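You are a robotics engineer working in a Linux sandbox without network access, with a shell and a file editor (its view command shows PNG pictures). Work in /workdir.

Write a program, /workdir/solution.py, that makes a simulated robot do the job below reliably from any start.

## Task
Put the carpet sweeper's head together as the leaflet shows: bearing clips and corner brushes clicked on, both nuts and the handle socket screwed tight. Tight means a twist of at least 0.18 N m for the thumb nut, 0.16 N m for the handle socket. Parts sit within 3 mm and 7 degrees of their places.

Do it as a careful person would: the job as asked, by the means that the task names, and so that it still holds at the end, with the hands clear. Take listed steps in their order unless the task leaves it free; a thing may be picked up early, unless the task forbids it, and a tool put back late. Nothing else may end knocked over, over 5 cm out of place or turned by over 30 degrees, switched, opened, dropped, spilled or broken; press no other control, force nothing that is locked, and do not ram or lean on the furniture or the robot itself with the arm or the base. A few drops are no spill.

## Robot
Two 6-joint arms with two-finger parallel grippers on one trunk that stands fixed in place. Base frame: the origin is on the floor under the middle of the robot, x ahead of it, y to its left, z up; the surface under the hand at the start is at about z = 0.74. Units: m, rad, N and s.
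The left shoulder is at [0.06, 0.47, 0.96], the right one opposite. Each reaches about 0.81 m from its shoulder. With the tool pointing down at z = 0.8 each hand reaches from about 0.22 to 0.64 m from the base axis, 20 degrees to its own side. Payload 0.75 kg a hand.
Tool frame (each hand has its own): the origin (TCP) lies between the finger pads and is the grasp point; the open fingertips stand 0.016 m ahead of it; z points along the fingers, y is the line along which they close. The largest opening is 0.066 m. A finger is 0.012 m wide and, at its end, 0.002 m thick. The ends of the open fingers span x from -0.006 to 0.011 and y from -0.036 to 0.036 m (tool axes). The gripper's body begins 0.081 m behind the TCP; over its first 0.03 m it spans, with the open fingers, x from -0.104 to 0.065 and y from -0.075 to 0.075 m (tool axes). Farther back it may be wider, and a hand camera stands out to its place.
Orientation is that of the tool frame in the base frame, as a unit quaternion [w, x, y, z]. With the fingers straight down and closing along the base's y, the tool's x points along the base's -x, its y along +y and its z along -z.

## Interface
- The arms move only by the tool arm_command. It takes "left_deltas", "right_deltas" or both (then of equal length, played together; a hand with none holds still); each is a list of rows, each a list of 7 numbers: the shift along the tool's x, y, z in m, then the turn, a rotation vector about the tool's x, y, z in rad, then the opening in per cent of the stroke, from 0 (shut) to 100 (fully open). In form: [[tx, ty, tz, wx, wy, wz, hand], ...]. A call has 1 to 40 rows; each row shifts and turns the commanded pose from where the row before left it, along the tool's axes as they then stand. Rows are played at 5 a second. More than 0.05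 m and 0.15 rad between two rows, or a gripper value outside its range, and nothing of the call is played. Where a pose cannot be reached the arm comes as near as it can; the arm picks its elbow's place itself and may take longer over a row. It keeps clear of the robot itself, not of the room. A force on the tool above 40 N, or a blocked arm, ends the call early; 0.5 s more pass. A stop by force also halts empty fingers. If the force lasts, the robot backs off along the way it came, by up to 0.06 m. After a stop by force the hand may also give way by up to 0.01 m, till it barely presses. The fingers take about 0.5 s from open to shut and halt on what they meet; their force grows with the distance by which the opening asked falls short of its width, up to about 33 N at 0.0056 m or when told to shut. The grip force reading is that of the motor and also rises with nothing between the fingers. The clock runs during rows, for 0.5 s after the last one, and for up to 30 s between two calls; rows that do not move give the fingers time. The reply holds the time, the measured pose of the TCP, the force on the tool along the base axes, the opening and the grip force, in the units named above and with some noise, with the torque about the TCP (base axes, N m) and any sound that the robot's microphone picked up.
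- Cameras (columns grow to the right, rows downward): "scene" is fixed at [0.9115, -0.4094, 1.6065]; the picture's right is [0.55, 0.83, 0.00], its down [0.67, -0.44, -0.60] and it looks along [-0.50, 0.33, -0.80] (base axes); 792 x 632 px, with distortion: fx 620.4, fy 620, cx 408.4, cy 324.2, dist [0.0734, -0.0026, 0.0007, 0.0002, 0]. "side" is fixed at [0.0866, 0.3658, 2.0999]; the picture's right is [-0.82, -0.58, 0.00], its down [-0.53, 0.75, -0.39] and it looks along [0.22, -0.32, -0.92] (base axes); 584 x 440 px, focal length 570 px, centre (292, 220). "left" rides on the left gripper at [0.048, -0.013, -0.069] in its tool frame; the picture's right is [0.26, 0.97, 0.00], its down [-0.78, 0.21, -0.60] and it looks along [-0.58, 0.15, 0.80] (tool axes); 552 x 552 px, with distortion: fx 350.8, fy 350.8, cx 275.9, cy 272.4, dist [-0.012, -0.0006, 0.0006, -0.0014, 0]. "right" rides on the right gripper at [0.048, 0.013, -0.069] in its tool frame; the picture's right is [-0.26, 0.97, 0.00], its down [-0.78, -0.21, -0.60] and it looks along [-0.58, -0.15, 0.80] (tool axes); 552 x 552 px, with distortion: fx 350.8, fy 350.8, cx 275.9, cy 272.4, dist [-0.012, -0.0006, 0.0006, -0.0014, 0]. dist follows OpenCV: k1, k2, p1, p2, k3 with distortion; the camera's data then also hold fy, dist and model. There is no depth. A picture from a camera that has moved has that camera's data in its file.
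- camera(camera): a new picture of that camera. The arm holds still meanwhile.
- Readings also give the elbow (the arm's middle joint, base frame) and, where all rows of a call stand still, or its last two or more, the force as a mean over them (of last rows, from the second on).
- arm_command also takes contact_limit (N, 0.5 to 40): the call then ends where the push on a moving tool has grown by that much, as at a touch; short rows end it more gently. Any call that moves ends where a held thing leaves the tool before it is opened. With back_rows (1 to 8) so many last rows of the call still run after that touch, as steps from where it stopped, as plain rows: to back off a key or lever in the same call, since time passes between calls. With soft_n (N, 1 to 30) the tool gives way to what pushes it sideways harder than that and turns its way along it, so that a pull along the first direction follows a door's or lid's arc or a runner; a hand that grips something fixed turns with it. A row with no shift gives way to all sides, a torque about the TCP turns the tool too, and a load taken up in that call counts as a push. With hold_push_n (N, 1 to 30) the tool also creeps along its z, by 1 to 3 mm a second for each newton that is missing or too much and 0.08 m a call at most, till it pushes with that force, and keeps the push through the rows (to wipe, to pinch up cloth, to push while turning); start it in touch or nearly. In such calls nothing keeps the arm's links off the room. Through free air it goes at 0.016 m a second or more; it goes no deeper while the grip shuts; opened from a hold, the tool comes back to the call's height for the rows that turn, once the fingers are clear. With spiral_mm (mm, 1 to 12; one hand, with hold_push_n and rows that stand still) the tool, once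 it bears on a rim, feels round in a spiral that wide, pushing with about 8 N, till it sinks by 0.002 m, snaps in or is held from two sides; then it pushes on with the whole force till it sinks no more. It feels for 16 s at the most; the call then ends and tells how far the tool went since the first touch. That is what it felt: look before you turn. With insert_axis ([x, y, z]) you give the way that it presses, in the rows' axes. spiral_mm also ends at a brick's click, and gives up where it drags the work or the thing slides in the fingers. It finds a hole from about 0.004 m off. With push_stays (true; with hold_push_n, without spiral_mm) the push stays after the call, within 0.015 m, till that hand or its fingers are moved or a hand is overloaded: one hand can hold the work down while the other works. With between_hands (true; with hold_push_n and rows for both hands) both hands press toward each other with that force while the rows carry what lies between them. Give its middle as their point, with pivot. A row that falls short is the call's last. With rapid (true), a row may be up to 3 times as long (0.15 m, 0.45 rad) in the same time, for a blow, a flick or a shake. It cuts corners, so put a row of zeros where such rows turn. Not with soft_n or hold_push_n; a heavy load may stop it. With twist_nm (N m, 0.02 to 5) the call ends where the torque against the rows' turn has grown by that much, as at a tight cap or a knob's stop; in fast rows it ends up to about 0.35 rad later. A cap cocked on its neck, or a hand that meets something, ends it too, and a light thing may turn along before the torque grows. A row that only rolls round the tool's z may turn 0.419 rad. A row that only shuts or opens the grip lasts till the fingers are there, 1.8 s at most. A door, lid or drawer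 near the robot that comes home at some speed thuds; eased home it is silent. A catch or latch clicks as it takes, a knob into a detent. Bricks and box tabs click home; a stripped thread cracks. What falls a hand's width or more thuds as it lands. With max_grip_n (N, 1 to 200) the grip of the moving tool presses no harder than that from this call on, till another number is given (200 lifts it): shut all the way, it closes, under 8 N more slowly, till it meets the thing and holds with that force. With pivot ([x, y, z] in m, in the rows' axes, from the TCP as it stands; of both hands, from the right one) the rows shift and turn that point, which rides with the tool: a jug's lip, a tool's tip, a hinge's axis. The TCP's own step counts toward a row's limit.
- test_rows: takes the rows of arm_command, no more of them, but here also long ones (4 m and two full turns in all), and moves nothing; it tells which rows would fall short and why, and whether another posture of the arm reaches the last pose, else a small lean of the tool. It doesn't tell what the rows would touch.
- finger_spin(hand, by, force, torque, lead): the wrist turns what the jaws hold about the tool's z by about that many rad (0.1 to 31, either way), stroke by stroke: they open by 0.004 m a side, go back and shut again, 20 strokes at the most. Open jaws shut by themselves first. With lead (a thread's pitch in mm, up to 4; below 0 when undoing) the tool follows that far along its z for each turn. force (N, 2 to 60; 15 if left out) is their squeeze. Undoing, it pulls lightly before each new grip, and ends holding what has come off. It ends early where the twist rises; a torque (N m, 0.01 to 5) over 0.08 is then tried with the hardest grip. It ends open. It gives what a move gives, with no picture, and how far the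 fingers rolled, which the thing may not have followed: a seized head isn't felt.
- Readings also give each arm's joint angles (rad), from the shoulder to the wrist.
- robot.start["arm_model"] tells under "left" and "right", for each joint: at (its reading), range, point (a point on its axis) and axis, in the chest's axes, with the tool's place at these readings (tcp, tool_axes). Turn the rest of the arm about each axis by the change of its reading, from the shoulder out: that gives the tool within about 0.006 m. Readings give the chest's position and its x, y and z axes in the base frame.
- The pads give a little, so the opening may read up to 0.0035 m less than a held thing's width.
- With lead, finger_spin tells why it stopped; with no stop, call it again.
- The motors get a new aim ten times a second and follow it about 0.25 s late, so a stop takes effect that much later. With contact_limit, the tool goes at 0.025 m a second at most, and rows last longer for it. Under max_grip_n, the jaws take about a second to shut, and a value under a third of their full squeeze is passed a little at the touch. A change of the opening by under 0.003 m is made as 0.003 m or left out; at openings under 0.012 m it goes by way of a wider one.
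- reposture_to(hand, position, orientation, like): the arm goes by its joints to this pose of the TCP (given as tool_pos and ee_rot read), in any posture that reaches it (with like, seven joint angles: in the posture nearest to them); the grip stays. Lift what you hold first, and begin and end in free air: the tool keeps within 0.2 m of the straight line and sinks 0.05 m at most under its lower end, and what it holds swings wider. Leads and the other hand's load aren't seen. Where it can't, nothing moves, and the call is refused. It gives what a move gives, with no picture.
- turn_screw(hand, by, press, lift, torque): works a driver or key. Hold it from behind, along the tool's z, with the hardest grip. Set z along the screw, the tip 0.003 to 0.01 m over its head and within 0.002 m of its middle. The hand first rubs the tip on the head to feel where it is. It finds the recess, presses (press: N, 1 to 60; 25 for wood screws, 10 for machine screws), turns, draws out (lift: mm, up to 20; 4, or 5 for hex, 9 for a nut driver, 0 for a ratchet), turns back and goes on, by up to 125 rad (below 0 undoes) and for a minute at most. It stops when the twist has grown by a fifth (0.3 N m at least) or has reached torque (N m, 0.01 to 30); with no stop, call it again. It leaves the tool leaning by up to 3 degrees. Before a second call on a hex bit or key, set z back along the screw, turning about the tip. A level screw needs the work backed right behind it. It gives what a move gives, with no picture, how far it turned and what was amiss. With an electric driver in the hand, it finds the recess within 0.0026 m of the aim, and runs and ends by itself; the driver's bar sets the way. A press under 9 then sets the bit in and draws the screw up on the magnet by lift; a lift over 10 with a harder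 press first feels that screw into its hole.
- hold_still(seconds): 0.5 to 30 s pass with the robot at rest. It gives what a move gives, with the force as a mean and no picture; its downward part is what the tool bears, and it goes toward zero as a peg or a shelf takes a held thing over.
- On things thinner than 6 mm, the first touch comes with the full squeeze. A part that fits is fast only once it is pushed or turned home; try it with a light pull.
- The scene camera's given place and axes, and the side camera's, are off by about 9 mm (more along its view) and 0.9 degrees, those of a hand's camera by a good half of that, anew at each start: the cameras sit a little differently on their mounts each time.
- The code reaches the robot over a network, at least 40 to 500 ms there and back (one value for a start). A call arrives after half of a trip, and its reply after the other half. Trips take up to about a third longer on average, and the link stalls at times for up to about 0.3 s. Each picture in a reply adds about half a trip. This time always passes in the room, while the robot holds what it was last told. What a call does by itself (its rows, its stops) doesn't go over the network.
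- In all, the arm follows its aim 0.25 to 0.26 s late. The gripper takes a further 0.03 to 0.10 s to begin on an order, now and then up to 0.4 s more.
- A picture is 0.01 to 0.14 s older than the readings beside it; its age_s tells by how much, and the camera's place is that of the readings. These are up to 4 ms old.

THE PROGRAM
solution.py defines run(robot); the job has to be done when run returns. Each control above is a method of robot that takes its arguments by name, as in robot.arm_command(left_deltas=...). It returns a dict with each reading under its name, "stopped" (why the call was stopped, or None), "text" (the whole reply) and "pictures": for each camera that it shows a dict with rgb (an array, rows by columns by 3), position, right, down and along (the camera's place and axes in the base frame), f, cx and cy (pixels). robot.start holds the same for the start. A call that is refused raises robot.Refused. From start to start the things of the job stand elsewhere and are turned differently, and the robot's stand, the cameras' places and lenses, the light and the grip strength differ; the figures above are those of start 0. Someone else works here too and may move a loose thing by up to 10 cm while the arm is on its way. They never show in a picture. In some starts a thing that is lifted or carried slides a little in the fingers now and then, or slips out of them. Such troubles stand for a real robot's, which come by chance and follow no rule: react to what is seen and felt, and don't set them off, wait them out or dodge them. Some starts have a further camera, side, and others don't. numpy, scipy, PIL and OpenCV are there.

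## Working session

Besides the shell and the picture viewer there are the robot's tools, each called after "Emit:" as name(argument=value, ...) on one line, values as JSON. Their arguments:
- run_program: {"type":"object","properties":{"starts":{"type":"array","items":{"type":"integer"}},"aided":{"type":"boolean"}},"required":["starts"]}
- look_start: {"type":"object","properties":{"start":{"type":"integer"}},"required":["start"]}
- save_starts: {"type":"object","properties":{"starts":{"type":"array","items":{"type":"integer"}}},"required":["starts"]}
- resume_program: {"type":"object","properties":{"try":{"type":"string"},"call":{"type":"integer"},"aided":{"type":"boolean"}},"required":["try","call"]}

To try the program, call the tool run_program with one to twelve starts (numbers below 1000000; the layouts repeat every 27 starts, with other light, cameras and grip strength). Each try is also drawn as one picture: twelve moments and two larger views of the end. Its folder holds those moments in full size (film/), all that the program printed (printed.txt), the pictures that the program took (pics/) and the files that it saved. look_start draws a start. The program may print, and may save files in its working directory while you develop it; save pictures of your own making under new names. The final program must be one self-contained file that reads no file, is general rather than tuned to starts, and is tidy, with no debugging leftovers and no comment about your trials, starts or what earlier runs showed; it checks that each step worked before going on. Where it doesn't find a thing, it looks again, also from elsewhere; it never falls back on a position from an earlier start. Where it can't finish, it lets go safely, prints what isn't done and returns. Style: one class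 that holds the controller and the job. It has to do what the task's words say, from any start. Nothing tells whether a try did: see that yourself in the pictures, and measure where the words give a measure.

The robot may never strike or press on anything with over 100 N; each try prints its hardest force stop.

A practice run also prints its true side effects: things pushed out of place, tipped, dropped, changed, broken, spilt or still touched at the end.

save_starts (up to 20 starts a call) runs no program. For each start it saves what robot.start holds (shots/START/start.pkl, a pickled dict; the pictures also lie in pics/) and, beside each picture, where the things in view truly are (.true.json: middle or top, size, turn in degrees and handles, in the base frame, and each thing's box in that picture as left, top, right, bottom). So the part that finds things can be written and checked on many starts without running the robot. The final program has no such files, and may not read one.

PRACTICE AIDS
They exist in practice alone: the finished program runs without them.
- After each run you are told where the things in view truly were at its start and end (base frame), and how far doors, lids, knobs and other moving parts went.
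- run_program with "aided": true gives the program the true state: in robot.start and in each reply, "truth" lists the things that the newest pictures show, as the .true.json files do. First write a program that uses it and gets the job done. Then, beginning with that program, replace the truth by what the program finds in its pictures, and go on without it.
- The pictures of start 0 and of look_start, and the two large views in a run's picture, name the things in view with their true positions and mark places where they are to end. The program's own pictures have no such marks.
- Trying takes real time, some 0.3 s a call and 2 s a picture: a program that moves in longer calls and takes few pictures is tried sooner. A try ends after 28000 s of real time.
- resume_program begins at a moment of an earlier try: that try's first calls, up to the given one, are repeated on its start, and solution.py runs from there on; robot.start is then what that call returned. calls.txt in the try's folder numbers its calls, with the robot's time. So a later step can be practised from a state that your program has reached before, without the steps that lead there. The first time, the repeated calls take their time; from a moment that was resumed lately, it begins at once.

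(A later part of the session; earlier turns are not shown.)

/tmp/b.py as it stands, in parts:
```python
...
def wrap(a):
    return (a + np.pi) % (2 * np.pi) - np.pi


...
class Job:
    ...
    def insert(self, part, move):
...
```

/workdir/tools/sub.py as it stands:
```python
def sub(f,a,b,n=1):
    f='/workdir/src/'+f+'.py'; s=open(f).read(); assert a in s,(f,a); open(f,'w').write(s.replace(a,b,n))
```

```bash
cd /workdir; cat src/kin.py src/belief.py; cat src/vision.py
```

```text
import math
import numpy as np
import cv2

def rot(v):
    """Rotation matrix of a rotation vector."""
    return cv2.Rodrigues(np.asarray(v, float).reshape(3))[0]

def rotvec(R):
    """Rotation vector of a rotation matrix."""
    v = np.array([R[2, 1] - R[1, 2], R[0, 2] - R[2, 0], R[1, 0] - R[0, 1]]) / 2
    s, c = np.linalg.norm(v), (np.trace(R) - 1) / 2
    if s < 1e-4 and c < 0:
        return cv2.Rodrigues(np.ascontiguousarray(R, float))[0].ravel()
    return v * (math.atan2(s, c) / s) if s > 1e-12 else v

def rx(a):
    c, s = math.cos(a), math.sin(a)
    return np.array([[1, 0, 0], [0, c, -s], [0, s, c]])

def ry(a):
    c, s = math.cos(a), math.sin(a)
    return np.array([[c, 0, s], [0, 1, 0], [-s, 0, c]])

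def rz(a):
    c, s = math.cos(a), math.sin(a)
    return np.array([[c, -s, 0], [s, c, 0], [0, 0, 1]])

def pose(p=(0, 0, 0), R=None):
    T = np.eye(4)
    T[:3, 3] = p
    if R is not None:
        T[:3, :3] = R
    return T

def inv(T):
    return pose(-T[:3, :3].T @ T[:3, 3], T[:3, :3].T)

def apply(T, P):
    return np.asarray(P, float) @ T[:3, :3].T + T[:3, 3]

def unit(v):
    v = np.asarray(v, float)
    return v / (np.linalg.norm(v, axis=-1, keepdims=True) + 1e-12)

def quat_matrix(q):
    w, x, y, z = unit(q)
    return np.array([[1 - 2 * (y * y + z * z), 2 * (x * y - w * z), 2 * (x * z + w * y)],
                     [2 * (x * y + w * z), 1 - 2 * (x * x + z * z), 2 * (y * z - w * x)],
                     [2 * (x * z - w * y), 2 * (y * z + w * x), 1 - 2 * (x * x + y * y)]])

def wrap(a):
    return (a + np.pi) % (2 * np.pi) - np.pi

def step_of(d):
    return pose(d[:3], rot(d[3:]))

def gap(A, B):
    """The step that leads from pose A to pose B, in A's axes."""
    D = inv(A) @ B
    return np.concatenate([D[:3, 3], rotvec(D[:3, :3])])

def carried(T):
    """Turns a small step of a frame into that of a pose T which rides on it."""
    A = np.kron(np.eye(2), T[:3, :3].T)
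    A[:3, 3:] = T[:3, :3].T @ np.cross(np.eye(3), T[:3, 3]).T
    return A

def spread(shift, turn, T=np.eye(4)):
    """Covariance of a step from T by so many m and rad, along and about the outer axes."""
    root = np.kron(np.eye(2), T[:3, :3].T) * np.concatenate([np.ones(3) * shift, np.ones(3) * turn])
    return root @ root.T

def level(T):
    """The pose without its height and its tilts."""
    return pose([*T[:2, 3], 0], rz(math.atan2(T[1, 0], T[0, 0])))

def planar(before, after):
    """The level motion that takes two points most nearly to two others."""
    a, b = np.diff(before, axis=0)[0], np.diff(after, axis=0)[0]
    R = rz(math.atan2(b[1], b[0]) - math.atan2(a[1], a[0]))
    return pose((np.mean(after, axis=0) - R @ np.mean(before, axis=0)) * [1, 1, 0], R)

UPPER, FORE, HAND = math.hypot(0.3, 0.06), 0.3, 0.2
CRANK = math.atan2(0.06, 0.3)
SHOULDER = {'left': np.array([0.06, 0.47, 0.96]), 'right': np.array([0.06, -0.47, 0.96])}
LOW = np.array([-3.05, -1.81, CRANK, -3.05, -1.83, -3.05])
HIGH = np.array([3.05, 1.22, 3.1, 3.05, 2.19, 3.05])
FLANGE = ry(np.pi / 2)

def chain(hand, q):
    """Tool pose, and the points and axes of the six joints."""
    s = SHOULDER[hand]
    R0 = rz(q[0])
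    elbow = s + R0 @ ry(q[1]) @ np.array([0.06, 0, 0.3])
    R2 = R0 @ ry(q[1] + q[2] - np.pi / 2)
    wrist = elbow + R2[:, 0] * FORE
    R3 = R2 @ rx(q[3])
    R4 = R3 @ ry(q[4])
    T = pose(wrist + R4[:, 0] * HAND, R4 @ rx(q[5]) @ FLANGE)
    return T, np.array([s, s, elbow, wrist, wrist, wrist]), np.array([R0[:, 2], R0[:, 1], R0[:, 1], R2[:, 0], R3[:, 1], R4[:, 0]])

def fk(hand, q):
    return chain(hand, q)[0]

def jacobian(hand, q):
    T, P, A = chain(hand, q)
    return np.vstack([np.cross(A, T[:3, 3] - P).T, A.T])

def loads(hand, q):
    """Torque of the arm's own weight about each joint, in N m."""
    T, P, A = chain(hand, q)
    hand_at = P[3] + 0.45 * (T[:3, 3] - P[3]) - 0.015 * T[:3, 0]
    weights = ((P[1] + P[2]) / 2, 7.85, 2), ((P[2] + P[3]) / 2, 7.36, 3), (hand_at, 7.85, 6)
    return sum(w * (np.arange(6) < n) * ((p[0] - P[:, 0]) * A[:, 1] - (p[1] - P[:, 1]) * A[:, 0]) for p, w, n in weights)

def stretch(hand, T):
    return np.linalg.norm(T[..., :3, 3] - HAND * T[..., :3, 2] - SHOULDER[hand], axis=-1)

def ik(hand, T):
    """Joint angles for tool poses, with the elbow up; NaN where they are out of reach."""
    w, d = T[..., :3, 3] - HAND * T[..., :3, 2] - SHOULDER[hand], stretch(hand, T)
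    d = np.where((d > 0.12) & (d < UPPER + FORE), d, np.nan)
    bend = np.arccos((d * d - UPPER ** 2 - FORE ** 2) / (2 * UPPER * FORE))
    rise = np.arcsin(w[..., 2] / d) + np.arctan2(FORE * np.sin(bend), UPPER + FORE * np.cos(bend))
    turn, dip = np.arctan2(w[..., 1], w[..., 0]), bend - rise
    ahead = np.stack([np.cos(turn) * np.cos(dip), np.sin(turn) * np.cos(dip), -np.sin(dip)], -1)
    left = np.stack([-np.sin(turn), np.cos(turn), 0 * turn], -1)
    M = np.stack([ahead, left, np.cross(ahead, left)], -2) @ T[..., :3, :3]
    return np.stack([turn, np.pi / 2 - CRANK - rise, bend + CRANK, np.arctan2(M[..., 1, 2], -M[..., 2, 2]),
                     np.arccos(np.clip(M[..., 0, 2], -1, 1)), np.arctan2(M[..., 0, 1], -M[..., 0, 0])], -1)

def reaches(hand, T, margin=0.0):
    """Whether the arm gets to tool poses, well within its joints' ranges and short of being stretched."""
    q, room = ik(hand, T), 0.06 + margin * np.array([5, 2, 2, 15, 5, 15])
    return np.all((q > LOW + room) & (q < HIGH - room), axis=-1) & (q[..., 4] > 0.2 + 10 * margin) & (stretch(hand, T) < 0.594 - margin)
from shapes import *


class Arm(Body):
    """A tool frame. It truly lies off its reading by joint offsets, by sag and by a small rest."""

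    REST = spread(0.0006, 0.003)
    DOUBT = block_diag(np.diag([0.03] * 6 + [0.003, 0.005, 0.015, 0.015]) ** 2, REST)

    def __init__(self, hand, base, q):
        super().__init__(hand, None, base)
        self.q, self.error = q, np.zeros(16)
        self.correct(0)

    def bent(self, q):
        """The true joint angles at the readings q."""
        return q + self.error[:6] + np.pad(self.error[6:10] * loads(self.kind, q)[1:5], 1)

    def correct(self, change):
        self.error += change
        self.local = fk(self.kind, self.bent(self.q)) @ step_of(self.error[10:])

    def effect(self):
        J = np.kron(np.eye(2), self.local[:3, :3].T) @ jacobian(self.kind, self.bent(self.q))
        return np.hstack([J, (J * loads(self.kind, self.q))[:, 1:5], np.eye(6)])

    def angles(self, T):
        """The readings at which the tool truly stands at T; NaN if there are none."""
        q = ik(self.kind, inv(self.parent.T) @ T @ inv(step_of(self.error[10:])))
        return 2 * q - self.bent(q - self.error[:6]) - self.error[:6]


class Belief:
    """A Kalman filter over the unknowns of all bodies."""

    def __init__(self):
        self.at, self.P = {}, np.zeros((0, 0))

    def reset(self, body, doubt):
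        """Takes the body's pose on its parent as known only so well, whatever was known before."""
        if body not in self.at:
            self.at[body] = slice(len(self.P), len(self.P) + len(doubt))
            self.P = np.pad(self.P, (0, len(doubt)))
        k = self.at[body]
        self.P[k] = self.P[:, k] = 0
        self.P[k, k] = doubt
        return body

    def loosen(self, body, doubt):
        self.P[self.at[body], self.at[body]] += doubt

    def jacobian(self, body, seen_from=None):
        """How the body's pose, as seen from another body, depends on the unknowns."""
        J = carried(body.local) @ self.jacobian(body.parent) if body.parent else np.zeros((6, len(self.P)))
        if body in self.at:
            J[:, self.at[body]] += body.effect()
        return J - carried(inv(seen_from.T) @ body.T) @ self.jacobian(seen_from) if seen_from else J

    def attach(self, body, parent):
        """From now on the body rides on this parent."""
        J, k = self.jacobian(body, parent), self.at[body]
        self.P[k] = J @ self.P
        self.P[:, k] = self.P @ J.T
        body.local, body.parent = inv(parent.T) @ body.T if parent else body.T, parent

    def move(self, arm, q):
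        """The arm stands at new readings; the farther it went, the less of its small rest still holds."""
        kept = math.exp(-np.linalg.norm(q - arm.q) / 0.5)
        k = slice(self.at[arm].stop - 6, self.at[arm].stop)
        self.P[k] *= kept
        self.P[:, k] *= kept
        self.P[k, k] += (1 - kept ** 2) * arm.REST
        arm.q = q
        arm.error[10:] *= kept
        arm.correct(0)

    def update(self, J, before, step, after):
        """A fit has moved the pose with the Jacobian J by step, and its doubt from before to after."""
        gain = self.P @ J.T @ np.linalg.inv(before)
        change = gain @ step
        self.P -= gain @ (before - after) @ gain.T
        self.P = (self.P + self.P.T) / 2
        for body, k in self.at.items():
            body.correct(change[k])

    def measure(self, J, step, noise):
        """The pose with the Jacobian J was measured to lie a step away."""
        before = J @ self.P @ J.T + noise
        self.update(J, before, step, before * 0)
import numpy as np
import cv2
from shapes import *

# For each colour: the logarithms of red over green, of blue over green and of the brightness; then their spreads.
PALETTE = np.array([
    [-0.13, -0.15, 4.55, 0.025, 0.025, 0.30], [0.09, -0.25, 4.95, 0.025, 0.06, 0.30],
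    [0.04, -0.08, 3.85, 0.04, 0.06, 0.45], [0.26, -0.47, 4.30, 0.05, 0.11, 0.40],
    [0.28, -1.30, 4.75, 0.05, 0.40, 0.33], [-0.42, 0.26, 4.20, 0.18, 0.11, 0.35],
    [1.00, -0.27, 4.35, 0.27, 0.09, 0.36], [0.04, -0.18, 4.75, 0.05, 0.11, 0.46],
    [0.08, -0.22, 4.90, 0.035, 0.09, 0.45], [0.28, -1.05, 4.60, 0.07, 0.28, 0.50],
    [0.02, -0.09, 4.55, 0.03, 0.05, 0.35], [0.10, -0.25, 4.40, 0.25, 0.35, 0.60],
    [0.04, -0.12, 3.75, 0.05, 0.07, 0.40], [0.10, -0.60, 5.35, 0.09, 0.20, 0.15]], np.float32)


def sample(image, uv):
    flat = uv.reshape(-1, uv.shape[-2], 2).astype(np.float32)
    found = cv2.remap(image, flat, None, cv2.INTER_LINEAR, borderMode=cv2.BORDER_REPLICATE)
    return found.reshape(uv.shape[:-1] + image.shape[2:])


def likeness(hue, colour):
    """Log likelihood of picture values under a colour."""
    centre, width = PALETTE[colour, :3], PALETTE[colour, 3:]
    return -3 * np.log1p((((hue - centre) / width) ** 2).sum(-1) / 3) - np.log(width).sum(-1)


class View:
    """A picture, and the body of the camera that took it. The mat tells its tint, near the one known so far."""

    def __init__(self, picture, lens, tint=None):
        self.lens, self.placed = lens, False
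        self.f = np.array([picture['f'], picture.get('fy', picture['f'])])
        self.c = np.array([picture['cx'], picture['cy']])
        self.dist = np.array(picture.get('dist', [0] * 5), float)
        self.rgb = np.asarray(picture['rgb'])
        self.size = np.array(self.rgb.shape[1::-1])
        self.tone = cv2.GaussianBlur(self.rgb.astype(np.float32), (0, 0), 0.7) + 8
        red, green, blue = cv2.split(self.tone)
        self.hue = np.log(cv2.merge([red / green, blue / green, (red + green + blue) / 3]))
        off, self.tint = self.hue[::6, ::6].reshape(-1, 3) - PALETTE[MAT, :3], np.zeros(3) if tint is None else tint
        for width in (0.08, 0.06, 0.04, 0.04) if tint is None else (0.04,) * 4:
            w = np.exp(-0.5 * (((off - self.tint) / [width, width, 0.3]) ** 2).sum(1))
            self.tint = (w @ off + 30 * self.tint) / (w.sum() + 30)
        self.hue -= self.tint.astype(np.float32)

    @property
    def T(self):
        return self.lens.T

    def pixels(self, X):
        """Pixels of points given in the camera's axes."""
        p = X[..., :2] / np.maximum(X[..., 2:], 1e-3)
        x, y = p[..., 0], p[..., 1]
        r2 = np.minimum(x * x + y * y, 4)
        k1, k2, p1, p2 = self.dist[:4]
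        bend = np.stack([2 * p1 * x * y + p2 * (r2 + 2 * x * x), p1 * (r2 + 2 * y * y) + 2 * p2 * x * y], -1)
        return (p * (1 + k1 * r2 + k2 * r2 * r2)[..., None] + bend * (r2 < 4)[..., None]) * self.f + self.c

    def project(self, P):
        return self.pixels(apply(inv(self.T), P))

    def rays(self, uv):
        """Directions through pixels, in the board's axes."""
        X = np.ones((len(uv), 3))
        X[:, :2] = (uv - self.c) / self.f
        for _ in range(2):
            X[:, :2] += (uv - self.pixels(X)) / self.f
        return X @ self.T[:3, :3].T

    def grid(self, step):
        return np.mgrid[step // 2:self.size[1]:step, step // 2:self.size[0]:step][::-1].reshape(2, -1).T.astype(float)

    def shows(self, uv):
        return np.all((uv > 3) & (uv < self.size - 4), axis=-1)

    def cast(self, bodies, rays, shrink=0.0):
        """Depth and colour of what each ray meets first."""
        return first_hits([(body.T, body.shape) for body in bodies], self.T[:3, 3], rays, shrink)

    def seams(self, T):
        """How clearly the two fine seams of the socket show where they would if it lay at T."""
        eye = apply(inv(T), self.T[:3, 3])
        turn, z = np.meshgrid(math.atan2(eye[1], eye[0]) + np.linspace(-0.7, 0.7, 15), np.add.outer([-24.3, 20.2], np.arange(-10, 11) / 4))
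        points = np.stack([12.2 * np.cos(turn), 12.2 * np.sin(turn), z], -1) / 1000
        grey = sample(self.hue[..., 2], self.project(apply(T, points))).mean(1).reshape(2, -1)
        return np.clip((np.minimum(grey[:, :-8], grey[:, 8:]) - grey[:, 4:-4]).max(1), 0, 0.1).sum()

    def fit(self, body, others, doubt):
        """Lays a body's edges on the picture's: the step there, the doubt left and the share of edges found."""
        edges = Edges(self, body.shape, body.T, others)
        if edges.count < 12:
            return np.zeros(6), doubt, None
        swing = np.sqrt(np.percentile(((edges.slope @ doubt) * edges.slope).sum(1), 85))
        reach, firm, step = int(np.clip(2.5 * swing + 2, 3, 26)), np.linalg.inv(doubt), np.zeros(6)
        starts = np.random.default_rng(0).multivariate_normal(step, doubt, 2 * reach - 5) * (np.arange(2 * reach - 5) > 0)[:, None]
        for reach in (reach, 3):
            if step.any():
                edges = Edges(self, body.shape, body.T @ step_of(step), others)
                if edges.count < 12:
                    return np.zeros(6), doubt, None
            edges.search(reach)
            change, left, support = edges.settle(starts, step, firm, max(reach / 5, 1.2))
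            step, starts = gap(body.T, body.T @ step_of(step) @ step_of(change)), np.zeros((1, 6))
        return step, left, support


class Edges:
    """The edge points of a shape that a view should show, and the picture's edges near each."""

    def __init__(self, view, shape, T, others, most=450):
        M = inv(view.T) @ T
        k = shape.outline(inv(M)[:3, 3])
        X = apply(M, shape.point[k])
        uv = view.pixels(X)
        along = (view.pixels(X + 0.1 * shape.tangent[k] @ M[:3, :3].T) - uv) * 10
        share = np.minimum(np.linalg.norm(along, axis=1) / 2.5, 1) * (X[:, 2] > 0.015) * view.shows(uv)
        i = np.flatnonzero(np.arange(len(k)) * 0.618034 % 1 < share * min(1, 2 * most / (share.sum() + 1)))
        scene = [Body('', T, shape=shape), *others]
        i = i[view.cast(scene, X[i] @ view.T[:3, :3].T, 1.5e-4)[0] > 1 - 6e-4 / X[i, 2]]
        self.view, self.scene, self.count = view, scene, len(i)
        X = self.X = X[i]
        self.uv, self.along = uv[i], unit(along[i])
        self.normal = self.along[:, ::-1] * [1, -1]
        g = self.normal * view.f / X[:, 2:]
        g = np.column_stack([g, -(g * X[:, :2]).sum(1) / X[:, 2]]) @ M[:3, :3]
        self.slope = np.hstack([g, np.cross(shape.point[k[i]], g)])

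    def search(self, reach):
        """Finds the best edges of the picture within so many pixels of each point."""
        steps = np.arange(-reach - 2, reach + 3)
        line = self.uv[:, None] + steps[:, None] * self.normal[:, None]
        tones = [sample(self.view.tone, line + s * self.along[:, None]) for s in (-1.5, 0, 1.5)]
        tone = sum(tones) / 3
        rise = np.linalg.norm(tone[:, 2:] - tone[:, :-2], axis=2)
        before, here, after = rise[:, :-2], rise[:, 1:-1], rise[:, 2:]
        cross = np.linalg.norm(tones[2] - tones[0], axis=2)[:, 2:-2]
        strength = np.maximum((here - 0.7 * cross) / (tone[:, 2:-2].mean(2) + 14) - 0.03, 0)
        strength *= (here >= before) * (here > after) * self.view.shows(line[:, 2:-2]) / (strength + 0.15)
        strength *= self._sense(sample(self.view.hue, line))
        offset = steps[2:-2] + 0.5 * (after - before) / np.maximum(2 * here - before - after, 1e-6)
        best = np.argsort(-strength, axis=1)[:, :2 + reach // 3]
        self.strength = np.take_along_axis(strength, best, 1)
        self.offset = np.clip(np.take_along_axis(offset, best, 1), -reach - 1, reach + 1)

    def sides(self):
        """The colours that should lie behind and ahead of each point."""
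        rays = self.view.rays(np.vstack([self.uv + s * self.normal for s in (-1.5, 1.5)]))
        return self.view.cast(self.scene, rays)[1].reshape(2, -1)

    def _sense(self, hue):
        """How well the change of colour along each line suits the two sides of the edge. Only the mat's own rim is green."""
        a, b = self.sides()
        change = PALETTE[b, :3] - PALETTE[a, :3]
        weight = change / (PALETTE[a, 3:] ** 2 + PALETTE[b, 3:] ** 2)
        full = (weight * change).sum(1)[:, None]
        share = ((hue[:, 4:] - hue[:, :-4]) * weight[:, None]).sum(2) / (full + 1e-6)
        sense = np.where((full > 5) & (np.maximum(a, b) < ANY)[:, None], np.clip(0.2 + 2 * share, 0.05, 1), 1)
        rim = (np.minimum(a, b) == MAT) & np.isin(np.maximum(a, b), (TABLE, WOOD))
        redness = np.where((a == MAT)[:, None], hue[:, :-4, 0], hue[:, 4:, 0])
        return np.where(rim[:, None], sense * np.clip(1 - redness / 0.06, 0.05, 1), sense)

    def settle(self, starts, behind, firm, blur):
        """Slides the shape from each start to the nearest edges, and gives the best outcome."""
        for sigma in np.geomspace(blur, 0.9, 7):
            miss = (starts @ self.slope.T)[..., None] - self.offset
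            w = self.strength * np.exp(-0.5 * (miss / sigma) ** 2)
            total = w.sum(2)
            scale = 1 / (total + 0.12) / (4 * sigma ** 2)
            H = firm + (self.slope.T * (total * scale)[:, None]) @ self.slope
            pull = ((w * miss).sum(2) * scale) @ self.slope + (starts + behind) @ firm
            starts = starts - np.linalg.solve(H, pull[..., None])[..., 0]
        best = np.argmax(np.log(total + 0.12).sum(1) / 4 - (((starts + behind) @ firm) * (starts + behind)).sum(1) / 2)
        self.found = total[best] / (total[best] + 0.12)
        return starts[best], np.linalg.inv(H[best]), self.found.mean()
```

```bash
cd /workdir; python - <<'E'
import sys; sys.path.insert(0,'/workdir/tools')
from sub import sub
sub('kin','''def wrap(a):
    return (a + np.pi) % (2 * np.pi) - np.pi

''','')
E
grep -n "wrap(" src/*.py tools/*.py | head; awk 'length>132{print FILENAME":"FNR": "$0}' src/{kin,shapes,models,vision,belief,detect,sight,motion,plan,seek,work}.py; cat src/shapes.py
```

```text
src/kin.py:133:     return np.all((q > LOW + room) & (q < HIGH - room), axis=-1) & (q[..., 4] > 0.2 + 10 * margin) & (stretch(hand, T) < 0.594 - margin)
src/shapes.py:144:         return min(other.shape.distance(apply(M, self.shape.skin), most), self.shape.distance(apply(inv(M), other.shape.skin), most))
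src/models.py:76:     'brush': [hull(cylinder(2, (-5, 9.3), 9, CREAM), cylinder(2, (-5, 11), 7.8, CREAM)), cylinder(2, (-11, -5), 17, BRISTLE, sharp=False)],
src/models.py:84:              solid([(x, y, z) for x, z in ((-27, -112), (-90, -85), (-111, -125), (-70, -148), (-27, -135)) for y in (-25, 25)], DARK, False),
src/models.py:91: SHAPES['room'] = Shape([box((-266, 450), (-665, 665), (-40, -8), TABLE, False), box((-280, -266), (-665, 665), (-40, -8), WOOD, False),
src/models.py:93:                         box((-40, 260), (515, 665), (-8, 50), ANY, False), box((-900, 450), (-700, -665), (-8, 900), ANY, False)], 0.03)
src/models.py:111:     return [(pose((point + R @ [-middle, 0, depth - 16]) / 1000, R), width / 1000, cost + 0.12 * i + math.dist(point, points[0]) / 200)
src/models.py:129:         self.seats, self.cradles = ([pose(np.array(p[:3]) / 1000, rz(math.radians(sum(p[3:])))) for p in ps] for ps in (seats, cradles))
src/models.py:137:     'wheel': Kind(DARK, 2, [(0, 0, 180), (68, 0, 360), (35, 0, 360)], 0, [(x, y, 27) for y in (85, -85) for x in (32, -32)], 13.5, 30,
src/models.py:149:     'nut': Kind(BRASS, 24, [(0, 0, 0), (90, 0, 360), (105, 0, 360), (40, 0, 360), (180, 0, 0)], 3, [(80, 0, 90.7), (-80, 0, 90.7)], 12.1, 0,
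src/vision.py:84:         turn, z = np.meshgrid(math.atan2(eye[1], eye[0]) + np.linspace(-0.7, 0.7, 15), np.add.outer([-24.3, 20.2], np.arange(-10, 11) / 4))
src/detect.py:75:         heat = cv2.GaussianBlur(heat, (0, 0), min((0.28 if colour == KINDS[kind].colour else 0.1) * math.sqrt(size[1] * size[2]), 20))
src/detect.py:76:         peaks = np.argwhere((heat == cv2.dilate(heat, np.ones((5, 5)))) & (heat > 0.12) & wanted(self.spot) & (self.spot[..., 2] < 0.1))
src/detect.py:93:             ways += [(*ways[0][:2], rot(np.cross(UP, outward) * tilt), -0.008) for tilt in np.linspace(most, 0.1, int(most / 0.14) + 1)]
src/detect.py:113:                 T = pose(T[:3, 3] + unit(T[:3, 3] - eye) * rng.normal() * width * radius / 2, rot(rng.normal(size=3) * width) @ T[:3, :3])
src/detect.py:139:         doubt = spread(2 * slack, min(0.15, 0.006 / shape.radius)) if rough else spread([slack, slack, 0.0015], [0.07, 0.07, 0.1], T)
src/sight.py:166:         return agreement > 0.5 or self.find_board(view, hand, max(0.5, agreement + 0.08), Group([self.board, self.frame])) or agreement > 0.38
src/motion.py:91:                 aims[hand].append(goal + lag(hand, goal, self.way[hand]) + self.trim[hand] - force * COMPLIANCE * jacobian(hand, goal)[2])
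src/motion.py:184:             corners = start, over(start, height, 0), over(start, height, inward), over(goal, height, inward), over(goal, height, 0), goal
src/plan.py:16:         depth = np.min([body.shape.cast(apply(inv(body.T), eye), rays @ body.T[:3, :3], -0.001)[0] for body in (*others, self.room, self.platform)], axis=0)
src/plan.py:21:         body = np.stack(np.meshgrid(*(np.linspace(a, b, int((b - a) / 0.012) + 2) for a, b in zip(shape.low, shape.high))), -1).reshape(-1, 3)
src/plan.py:49:         good = (cost < 1.2) & (np.abs(T[..., 2, 1]) < 0.3) & (T[..., 0, 3] > 0.222) & ((palm[..., 0] > 0.255) | (palm[..., 2] > 0.93))
src/plan.py:62:         tips = np.array([[x, y, z, 1] for x, z in ((0.0086, 0.016), (-0.0014, 0.015), (0.068, -0.062), (-0.09, -0.085)) for y in (0,)]).T
src/seek.py:79:                     seen |= ~hidden & np.all(np.abs(uv - view.c) < 0.43 * view.size, axis=1) & (np.linalg.norm(rays, axis=1) < 1.5 * distance)
src/work.py:47:         rivals = search.find(part.kind, lambda P: np.linalg.norm((P - part.T[:3, 3])[..., :2], axis=-1) < part.shape.radius + 0.025, 1, 3)
src/work.py:155:         self.travel(move.hand, self.angles(move.hand, self.above(move.hand, self.over(part, move.seat, KINDS[part.kind].entry + 0.012))))
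src/work.py:253:         """Sets a nut or the socket on its stud, with the wrist wound back, and gives it a first turn, unless it is there already."""
src/work.py:337:             holds = [(T[:3, 3] * [1, 1, 0] + [0, side * 0.063, 0.004], np.pi / 2, 0.024) for T in KINDS['comb'].cradles for side in BOTH]
src/work.py:338:         options = [(pose(point, rz(yaw + flip) @ ry(np.pi)) @ pose([-0.0036, 0, -0.016]), width) for point, yaw, width in holds for flip in (0, np.pi)]
src/work.py:372:             paths = {hand: [ik(hand, between(fk(hand, self.goal[hand]), ends[hand], share)) for share in eased(int(far / 0.008) + 4)] for hand in HANDS}
src/work.py:441:             parts = sorted((part for part in self.parts if part.kind == name), key=lambda part: math.dist(part.T[:3, 3], seat[:3, 3]))
import itertools
import numpy as np
from scipy.linalg import block_diag
from scipy.spatial import ConvexHull
from kin import *

MAT, TABLE, DARK, WOOD, YELLOW, BLUE, RED, STEEL, CREAM, BRASS, GREY, ANY, BRISTLE, GLARE = range(14)
BOTH, UP = (-1, 1), np.array([0, 0, 1.0])


def solid(corners, colour, sharp=True):
    """A convex solid, in mm; only a sharp one shows its edges in a picture."""
    return np.array(corners, float) / 1000, colour, sharp


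def box(x, y, z, colour, sharp=True):
    return solid(list(itertools.product(x, y, z)), colour, sharp)


def cylinder(axis, span, radius, colour, at=(0, 0), sharp=True):
    """A cylinder along an axis (0, 1 or 2); at holds its two other coordinates."""
    sides = 12 if radius < 5 else 24
    turn = np.arange(sides) * 2 * np.pi / sides
    ring = np.column_stack([np.cos(turn), np.sin(turn)]) * radius * (1 + 3.3 / sides ** 2) + at
    return solid(np.vstack([np.insert(ring, axis, end, axis=1) for end in span]), colour, sharp)


def hull(a, b):
    return np.vstack([a[0], b[0]]), *a[1:]


class Shape:
    """A rigid thing made of convex solids, with points along its edges; of each edge about so many (most) are looked for."""

    def __init__(self, solids, step=0.002, most=1000):
        planes, edges = [], []
        for i, (corners, _, _) in enumerate(solids):
            hull = ConvexHull(corners)
            planes.append(np.unique(hull.equations.round(6), axis=0))
            normal = hull.equations[:, :3]
            for (f, k), g in np.ndenumerate(hull.neighbors):
                if f < g and normal[f] @ normal[g] < 0.9999:
                    a, b = corners[np.delete(hull.simplices[f], k)]
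                    n = max(1, round(np.linalg.norm(b - a) / step))
                    along = a + (np.arange(n)[:, None] + 0.5) / n * (b - a)
                    sought = np.arange(n) % (1 + n // most) == n // most // 2
                    edges.append(np.column_stack([along, np.tile([*(b - a) / n, *normal[f], *normal[g], i], (n, 1)), sought]))
        self.corners = np.vstack([s[0] for s in solids])
        self.low, self.high = self.corners.min(0), self.corners.max(0)
        self.middle, self.radius = (self.low + self.high) / 2, math.dist(self.low, self.high) / 2
        self.colour = np.array([s[1] for s in solids])
        self.planes = np.vstack(planes).astype(np.float32)
        self.first = np.cumsum([0] + [len(p) for p in planes[:-1]])
        P, tangent, a, b, number, sought = np.hsplit(np.vstack(edges), [3, 6, 9, 12, 13])
        number = number.ravel().astype(int)
        over_a, over_b = (self._filling(P + 2e-4 * unit(d)) for d in (a - b, b - a))
        crease = (a * b).sum(1) < 0.8
        seam = crease & ((over_a < 0) != (over_b < 0)) & (np.maximum(over_a, over_b) == self.colour[number])
        seam &= self._filling(P + 2e-4 * (a + b)) < 0
        buried = (over_a >= 0) & (over_b >= 0)
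        keep = np.array([s[2] for s in solids])[number] & ~seam & ~buried & (sought.ravel() > 0)
        self.point, self.tangent, self.crease = P[keep], tangent[keep], crease[keep]
        self.faces = a[keep], b[keep]
        cell = np.unique(np.floor(P[~buried] / 0.003), axis=0, return_index=True)[1]
        self.skin = P[~buried][cell]

    def _outside(self, P):
        """How far each point lies outside of each solid."""
        return np.maximum.reduceat(P.astype(np.float32) @ self.planes[:, :3].T + self.planes[:, 3], self.first, axis=1)

    def _filling(self, P):
        d = self._outside(P)
        return np.where(d.min(1) < 0, self.colour[d.argmin(1)], -1)

    def distance(self, P, most):
        """Least distance of the points from the shape, up to most; negative within it."""
        P = P[np.all((P > self.low - most) & (P < self.high + most), axis=1)]
        return min(most, float(self._outside(P).min())) if len(P) else most

    def resting(self, R, at):
        """Its pose when it lies on a level top at this point, turned by R."""
        return pose(np.subtract(at, [0, 0, (self.corners @ R[2]).min()]), R)

    def outline(self, eye):
        """Which edge points are on a crease or a rim as seen from eye."""
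        a, b = (((eye - self.point) * n).sum(1) > 0 for n in self.faces)
        return np.flatnonzero((a != b) | (self.crease & a))

    def cast(self, eye, rays, shrink=0.0):
        """For each ray, how many of its lengths away it meets the shape, and the colour there."""
        rays = np.where(np.abs(rays) < 1e-9, 1e-9, rays)
        depth, colour = np.full(len(rays), np.inf), np.full(len(rays), ANY)
        a, b = (self.low - eye) / rays, (self.high - eye) / rays
        near = np.flatnonzero(np.maximum(np.minimum(a, b).max(1), 0) < np.maximum(a, b).min(1))
        height = (self.planes @ [*eye, 1] + shrink).astype(np.float32)
        for k in np.array_split(near, -(-len(near) // 1000)) if len(near) else ():
            fall = rays[k].astype(np.float32) @ -self.planes[:, :3].T + np.float32(1e-12)
            t = height / fall
            enter = np.maximum.reduceat(np.where(fall > 0, t, 0), self.first, axis=1)
            leave = np.minimum.reduceat(np.where(fall < 0, t, 1e6), self.first, axis=1)
            enter[(enter >= leave) | (enter <= 0)] = np.inf
            depth[k], colour[k] = enter.min(1), self.colour[enter.argmin(1)]
        return depth, colour


def first_hits(members, eye, rays, shrink):
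    """Depth and colour of what each ray meets first among shapes at their poses."""
    depth, colour = np.full(len(rays), np.inf), np.full(len(rays), ANY)
    for T, shape in members:
        d, c = shape.cast((eye - T[:3, 3]) @ T[:3, :3], rays @ T[:3, :3], shrink)
        nearer = d < depth
        depth[nearer], colour[nearer] = d[nearer], c[nearer]
    return depth, colour


class Group(Shape):
    """Bodies taken as one shape."""

    def __init__(self, bodies):
        self.members = [(body.T, body.shape) for body in bodies]
        self.point = np.vstack([apply(T, shape.point) for T, shape in self.members])
        self.tangent, *self.faces = np.hstack([np.array([shape.tangent, *shape.faces]) @ T[:3, :3].T for T, shape in self.members])
        self.crease = np.concatenate([shape.crease for _, shape in self.members])

    def cast(self, eye, rays, shrink=0.0):
        return first_hits(self.members, eye, rays, shrink)


class Body:
    """A thing, a hand or a camera, posed on its parent; without a parent, on the board."""

    def __init__(self, kind, local, parent=None, shape=None):
        self.kind, self.local, self.parent, self.shape = kind, local, parent, shape

    @property
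    def T(self):
        return self.parent.T @ self.local if self.parent else self.local

    def apart(self, other, most):
        """Distance between the shapes of two bodies, up to most."""
        M = inv(other.T) @ self.T
        if other.shape.distance(apply(M, [self.shape.middle]), most + self.shape.radius) >= most + self.shape.radius:
            return most
        return min(other.shape.distance(apply(M, self.shape.skin), most), self.shape.distance(apply(inv(M), other.shape.skin), most))

    def overlaps(self, other):
        """Whether the two bodies can't both be where they are said to be."""
        M = inv(other.T) @ self.T
        return any(np.all(np.abs(apply(N, a.shape.middle) - b.shape.middle) < (b.shape.high - b.shape.low) / 2 + 0.002)
                   for a, b, N in ((self, other, M), (other, self, inv(M))))

    def effect(self):
        """The step of the pose, in its own axes, that a change of each of its unknowns makes."""
        return np.eye(6)

    def correct(self, change):
        self.local = self.local @ step_of(change)
```

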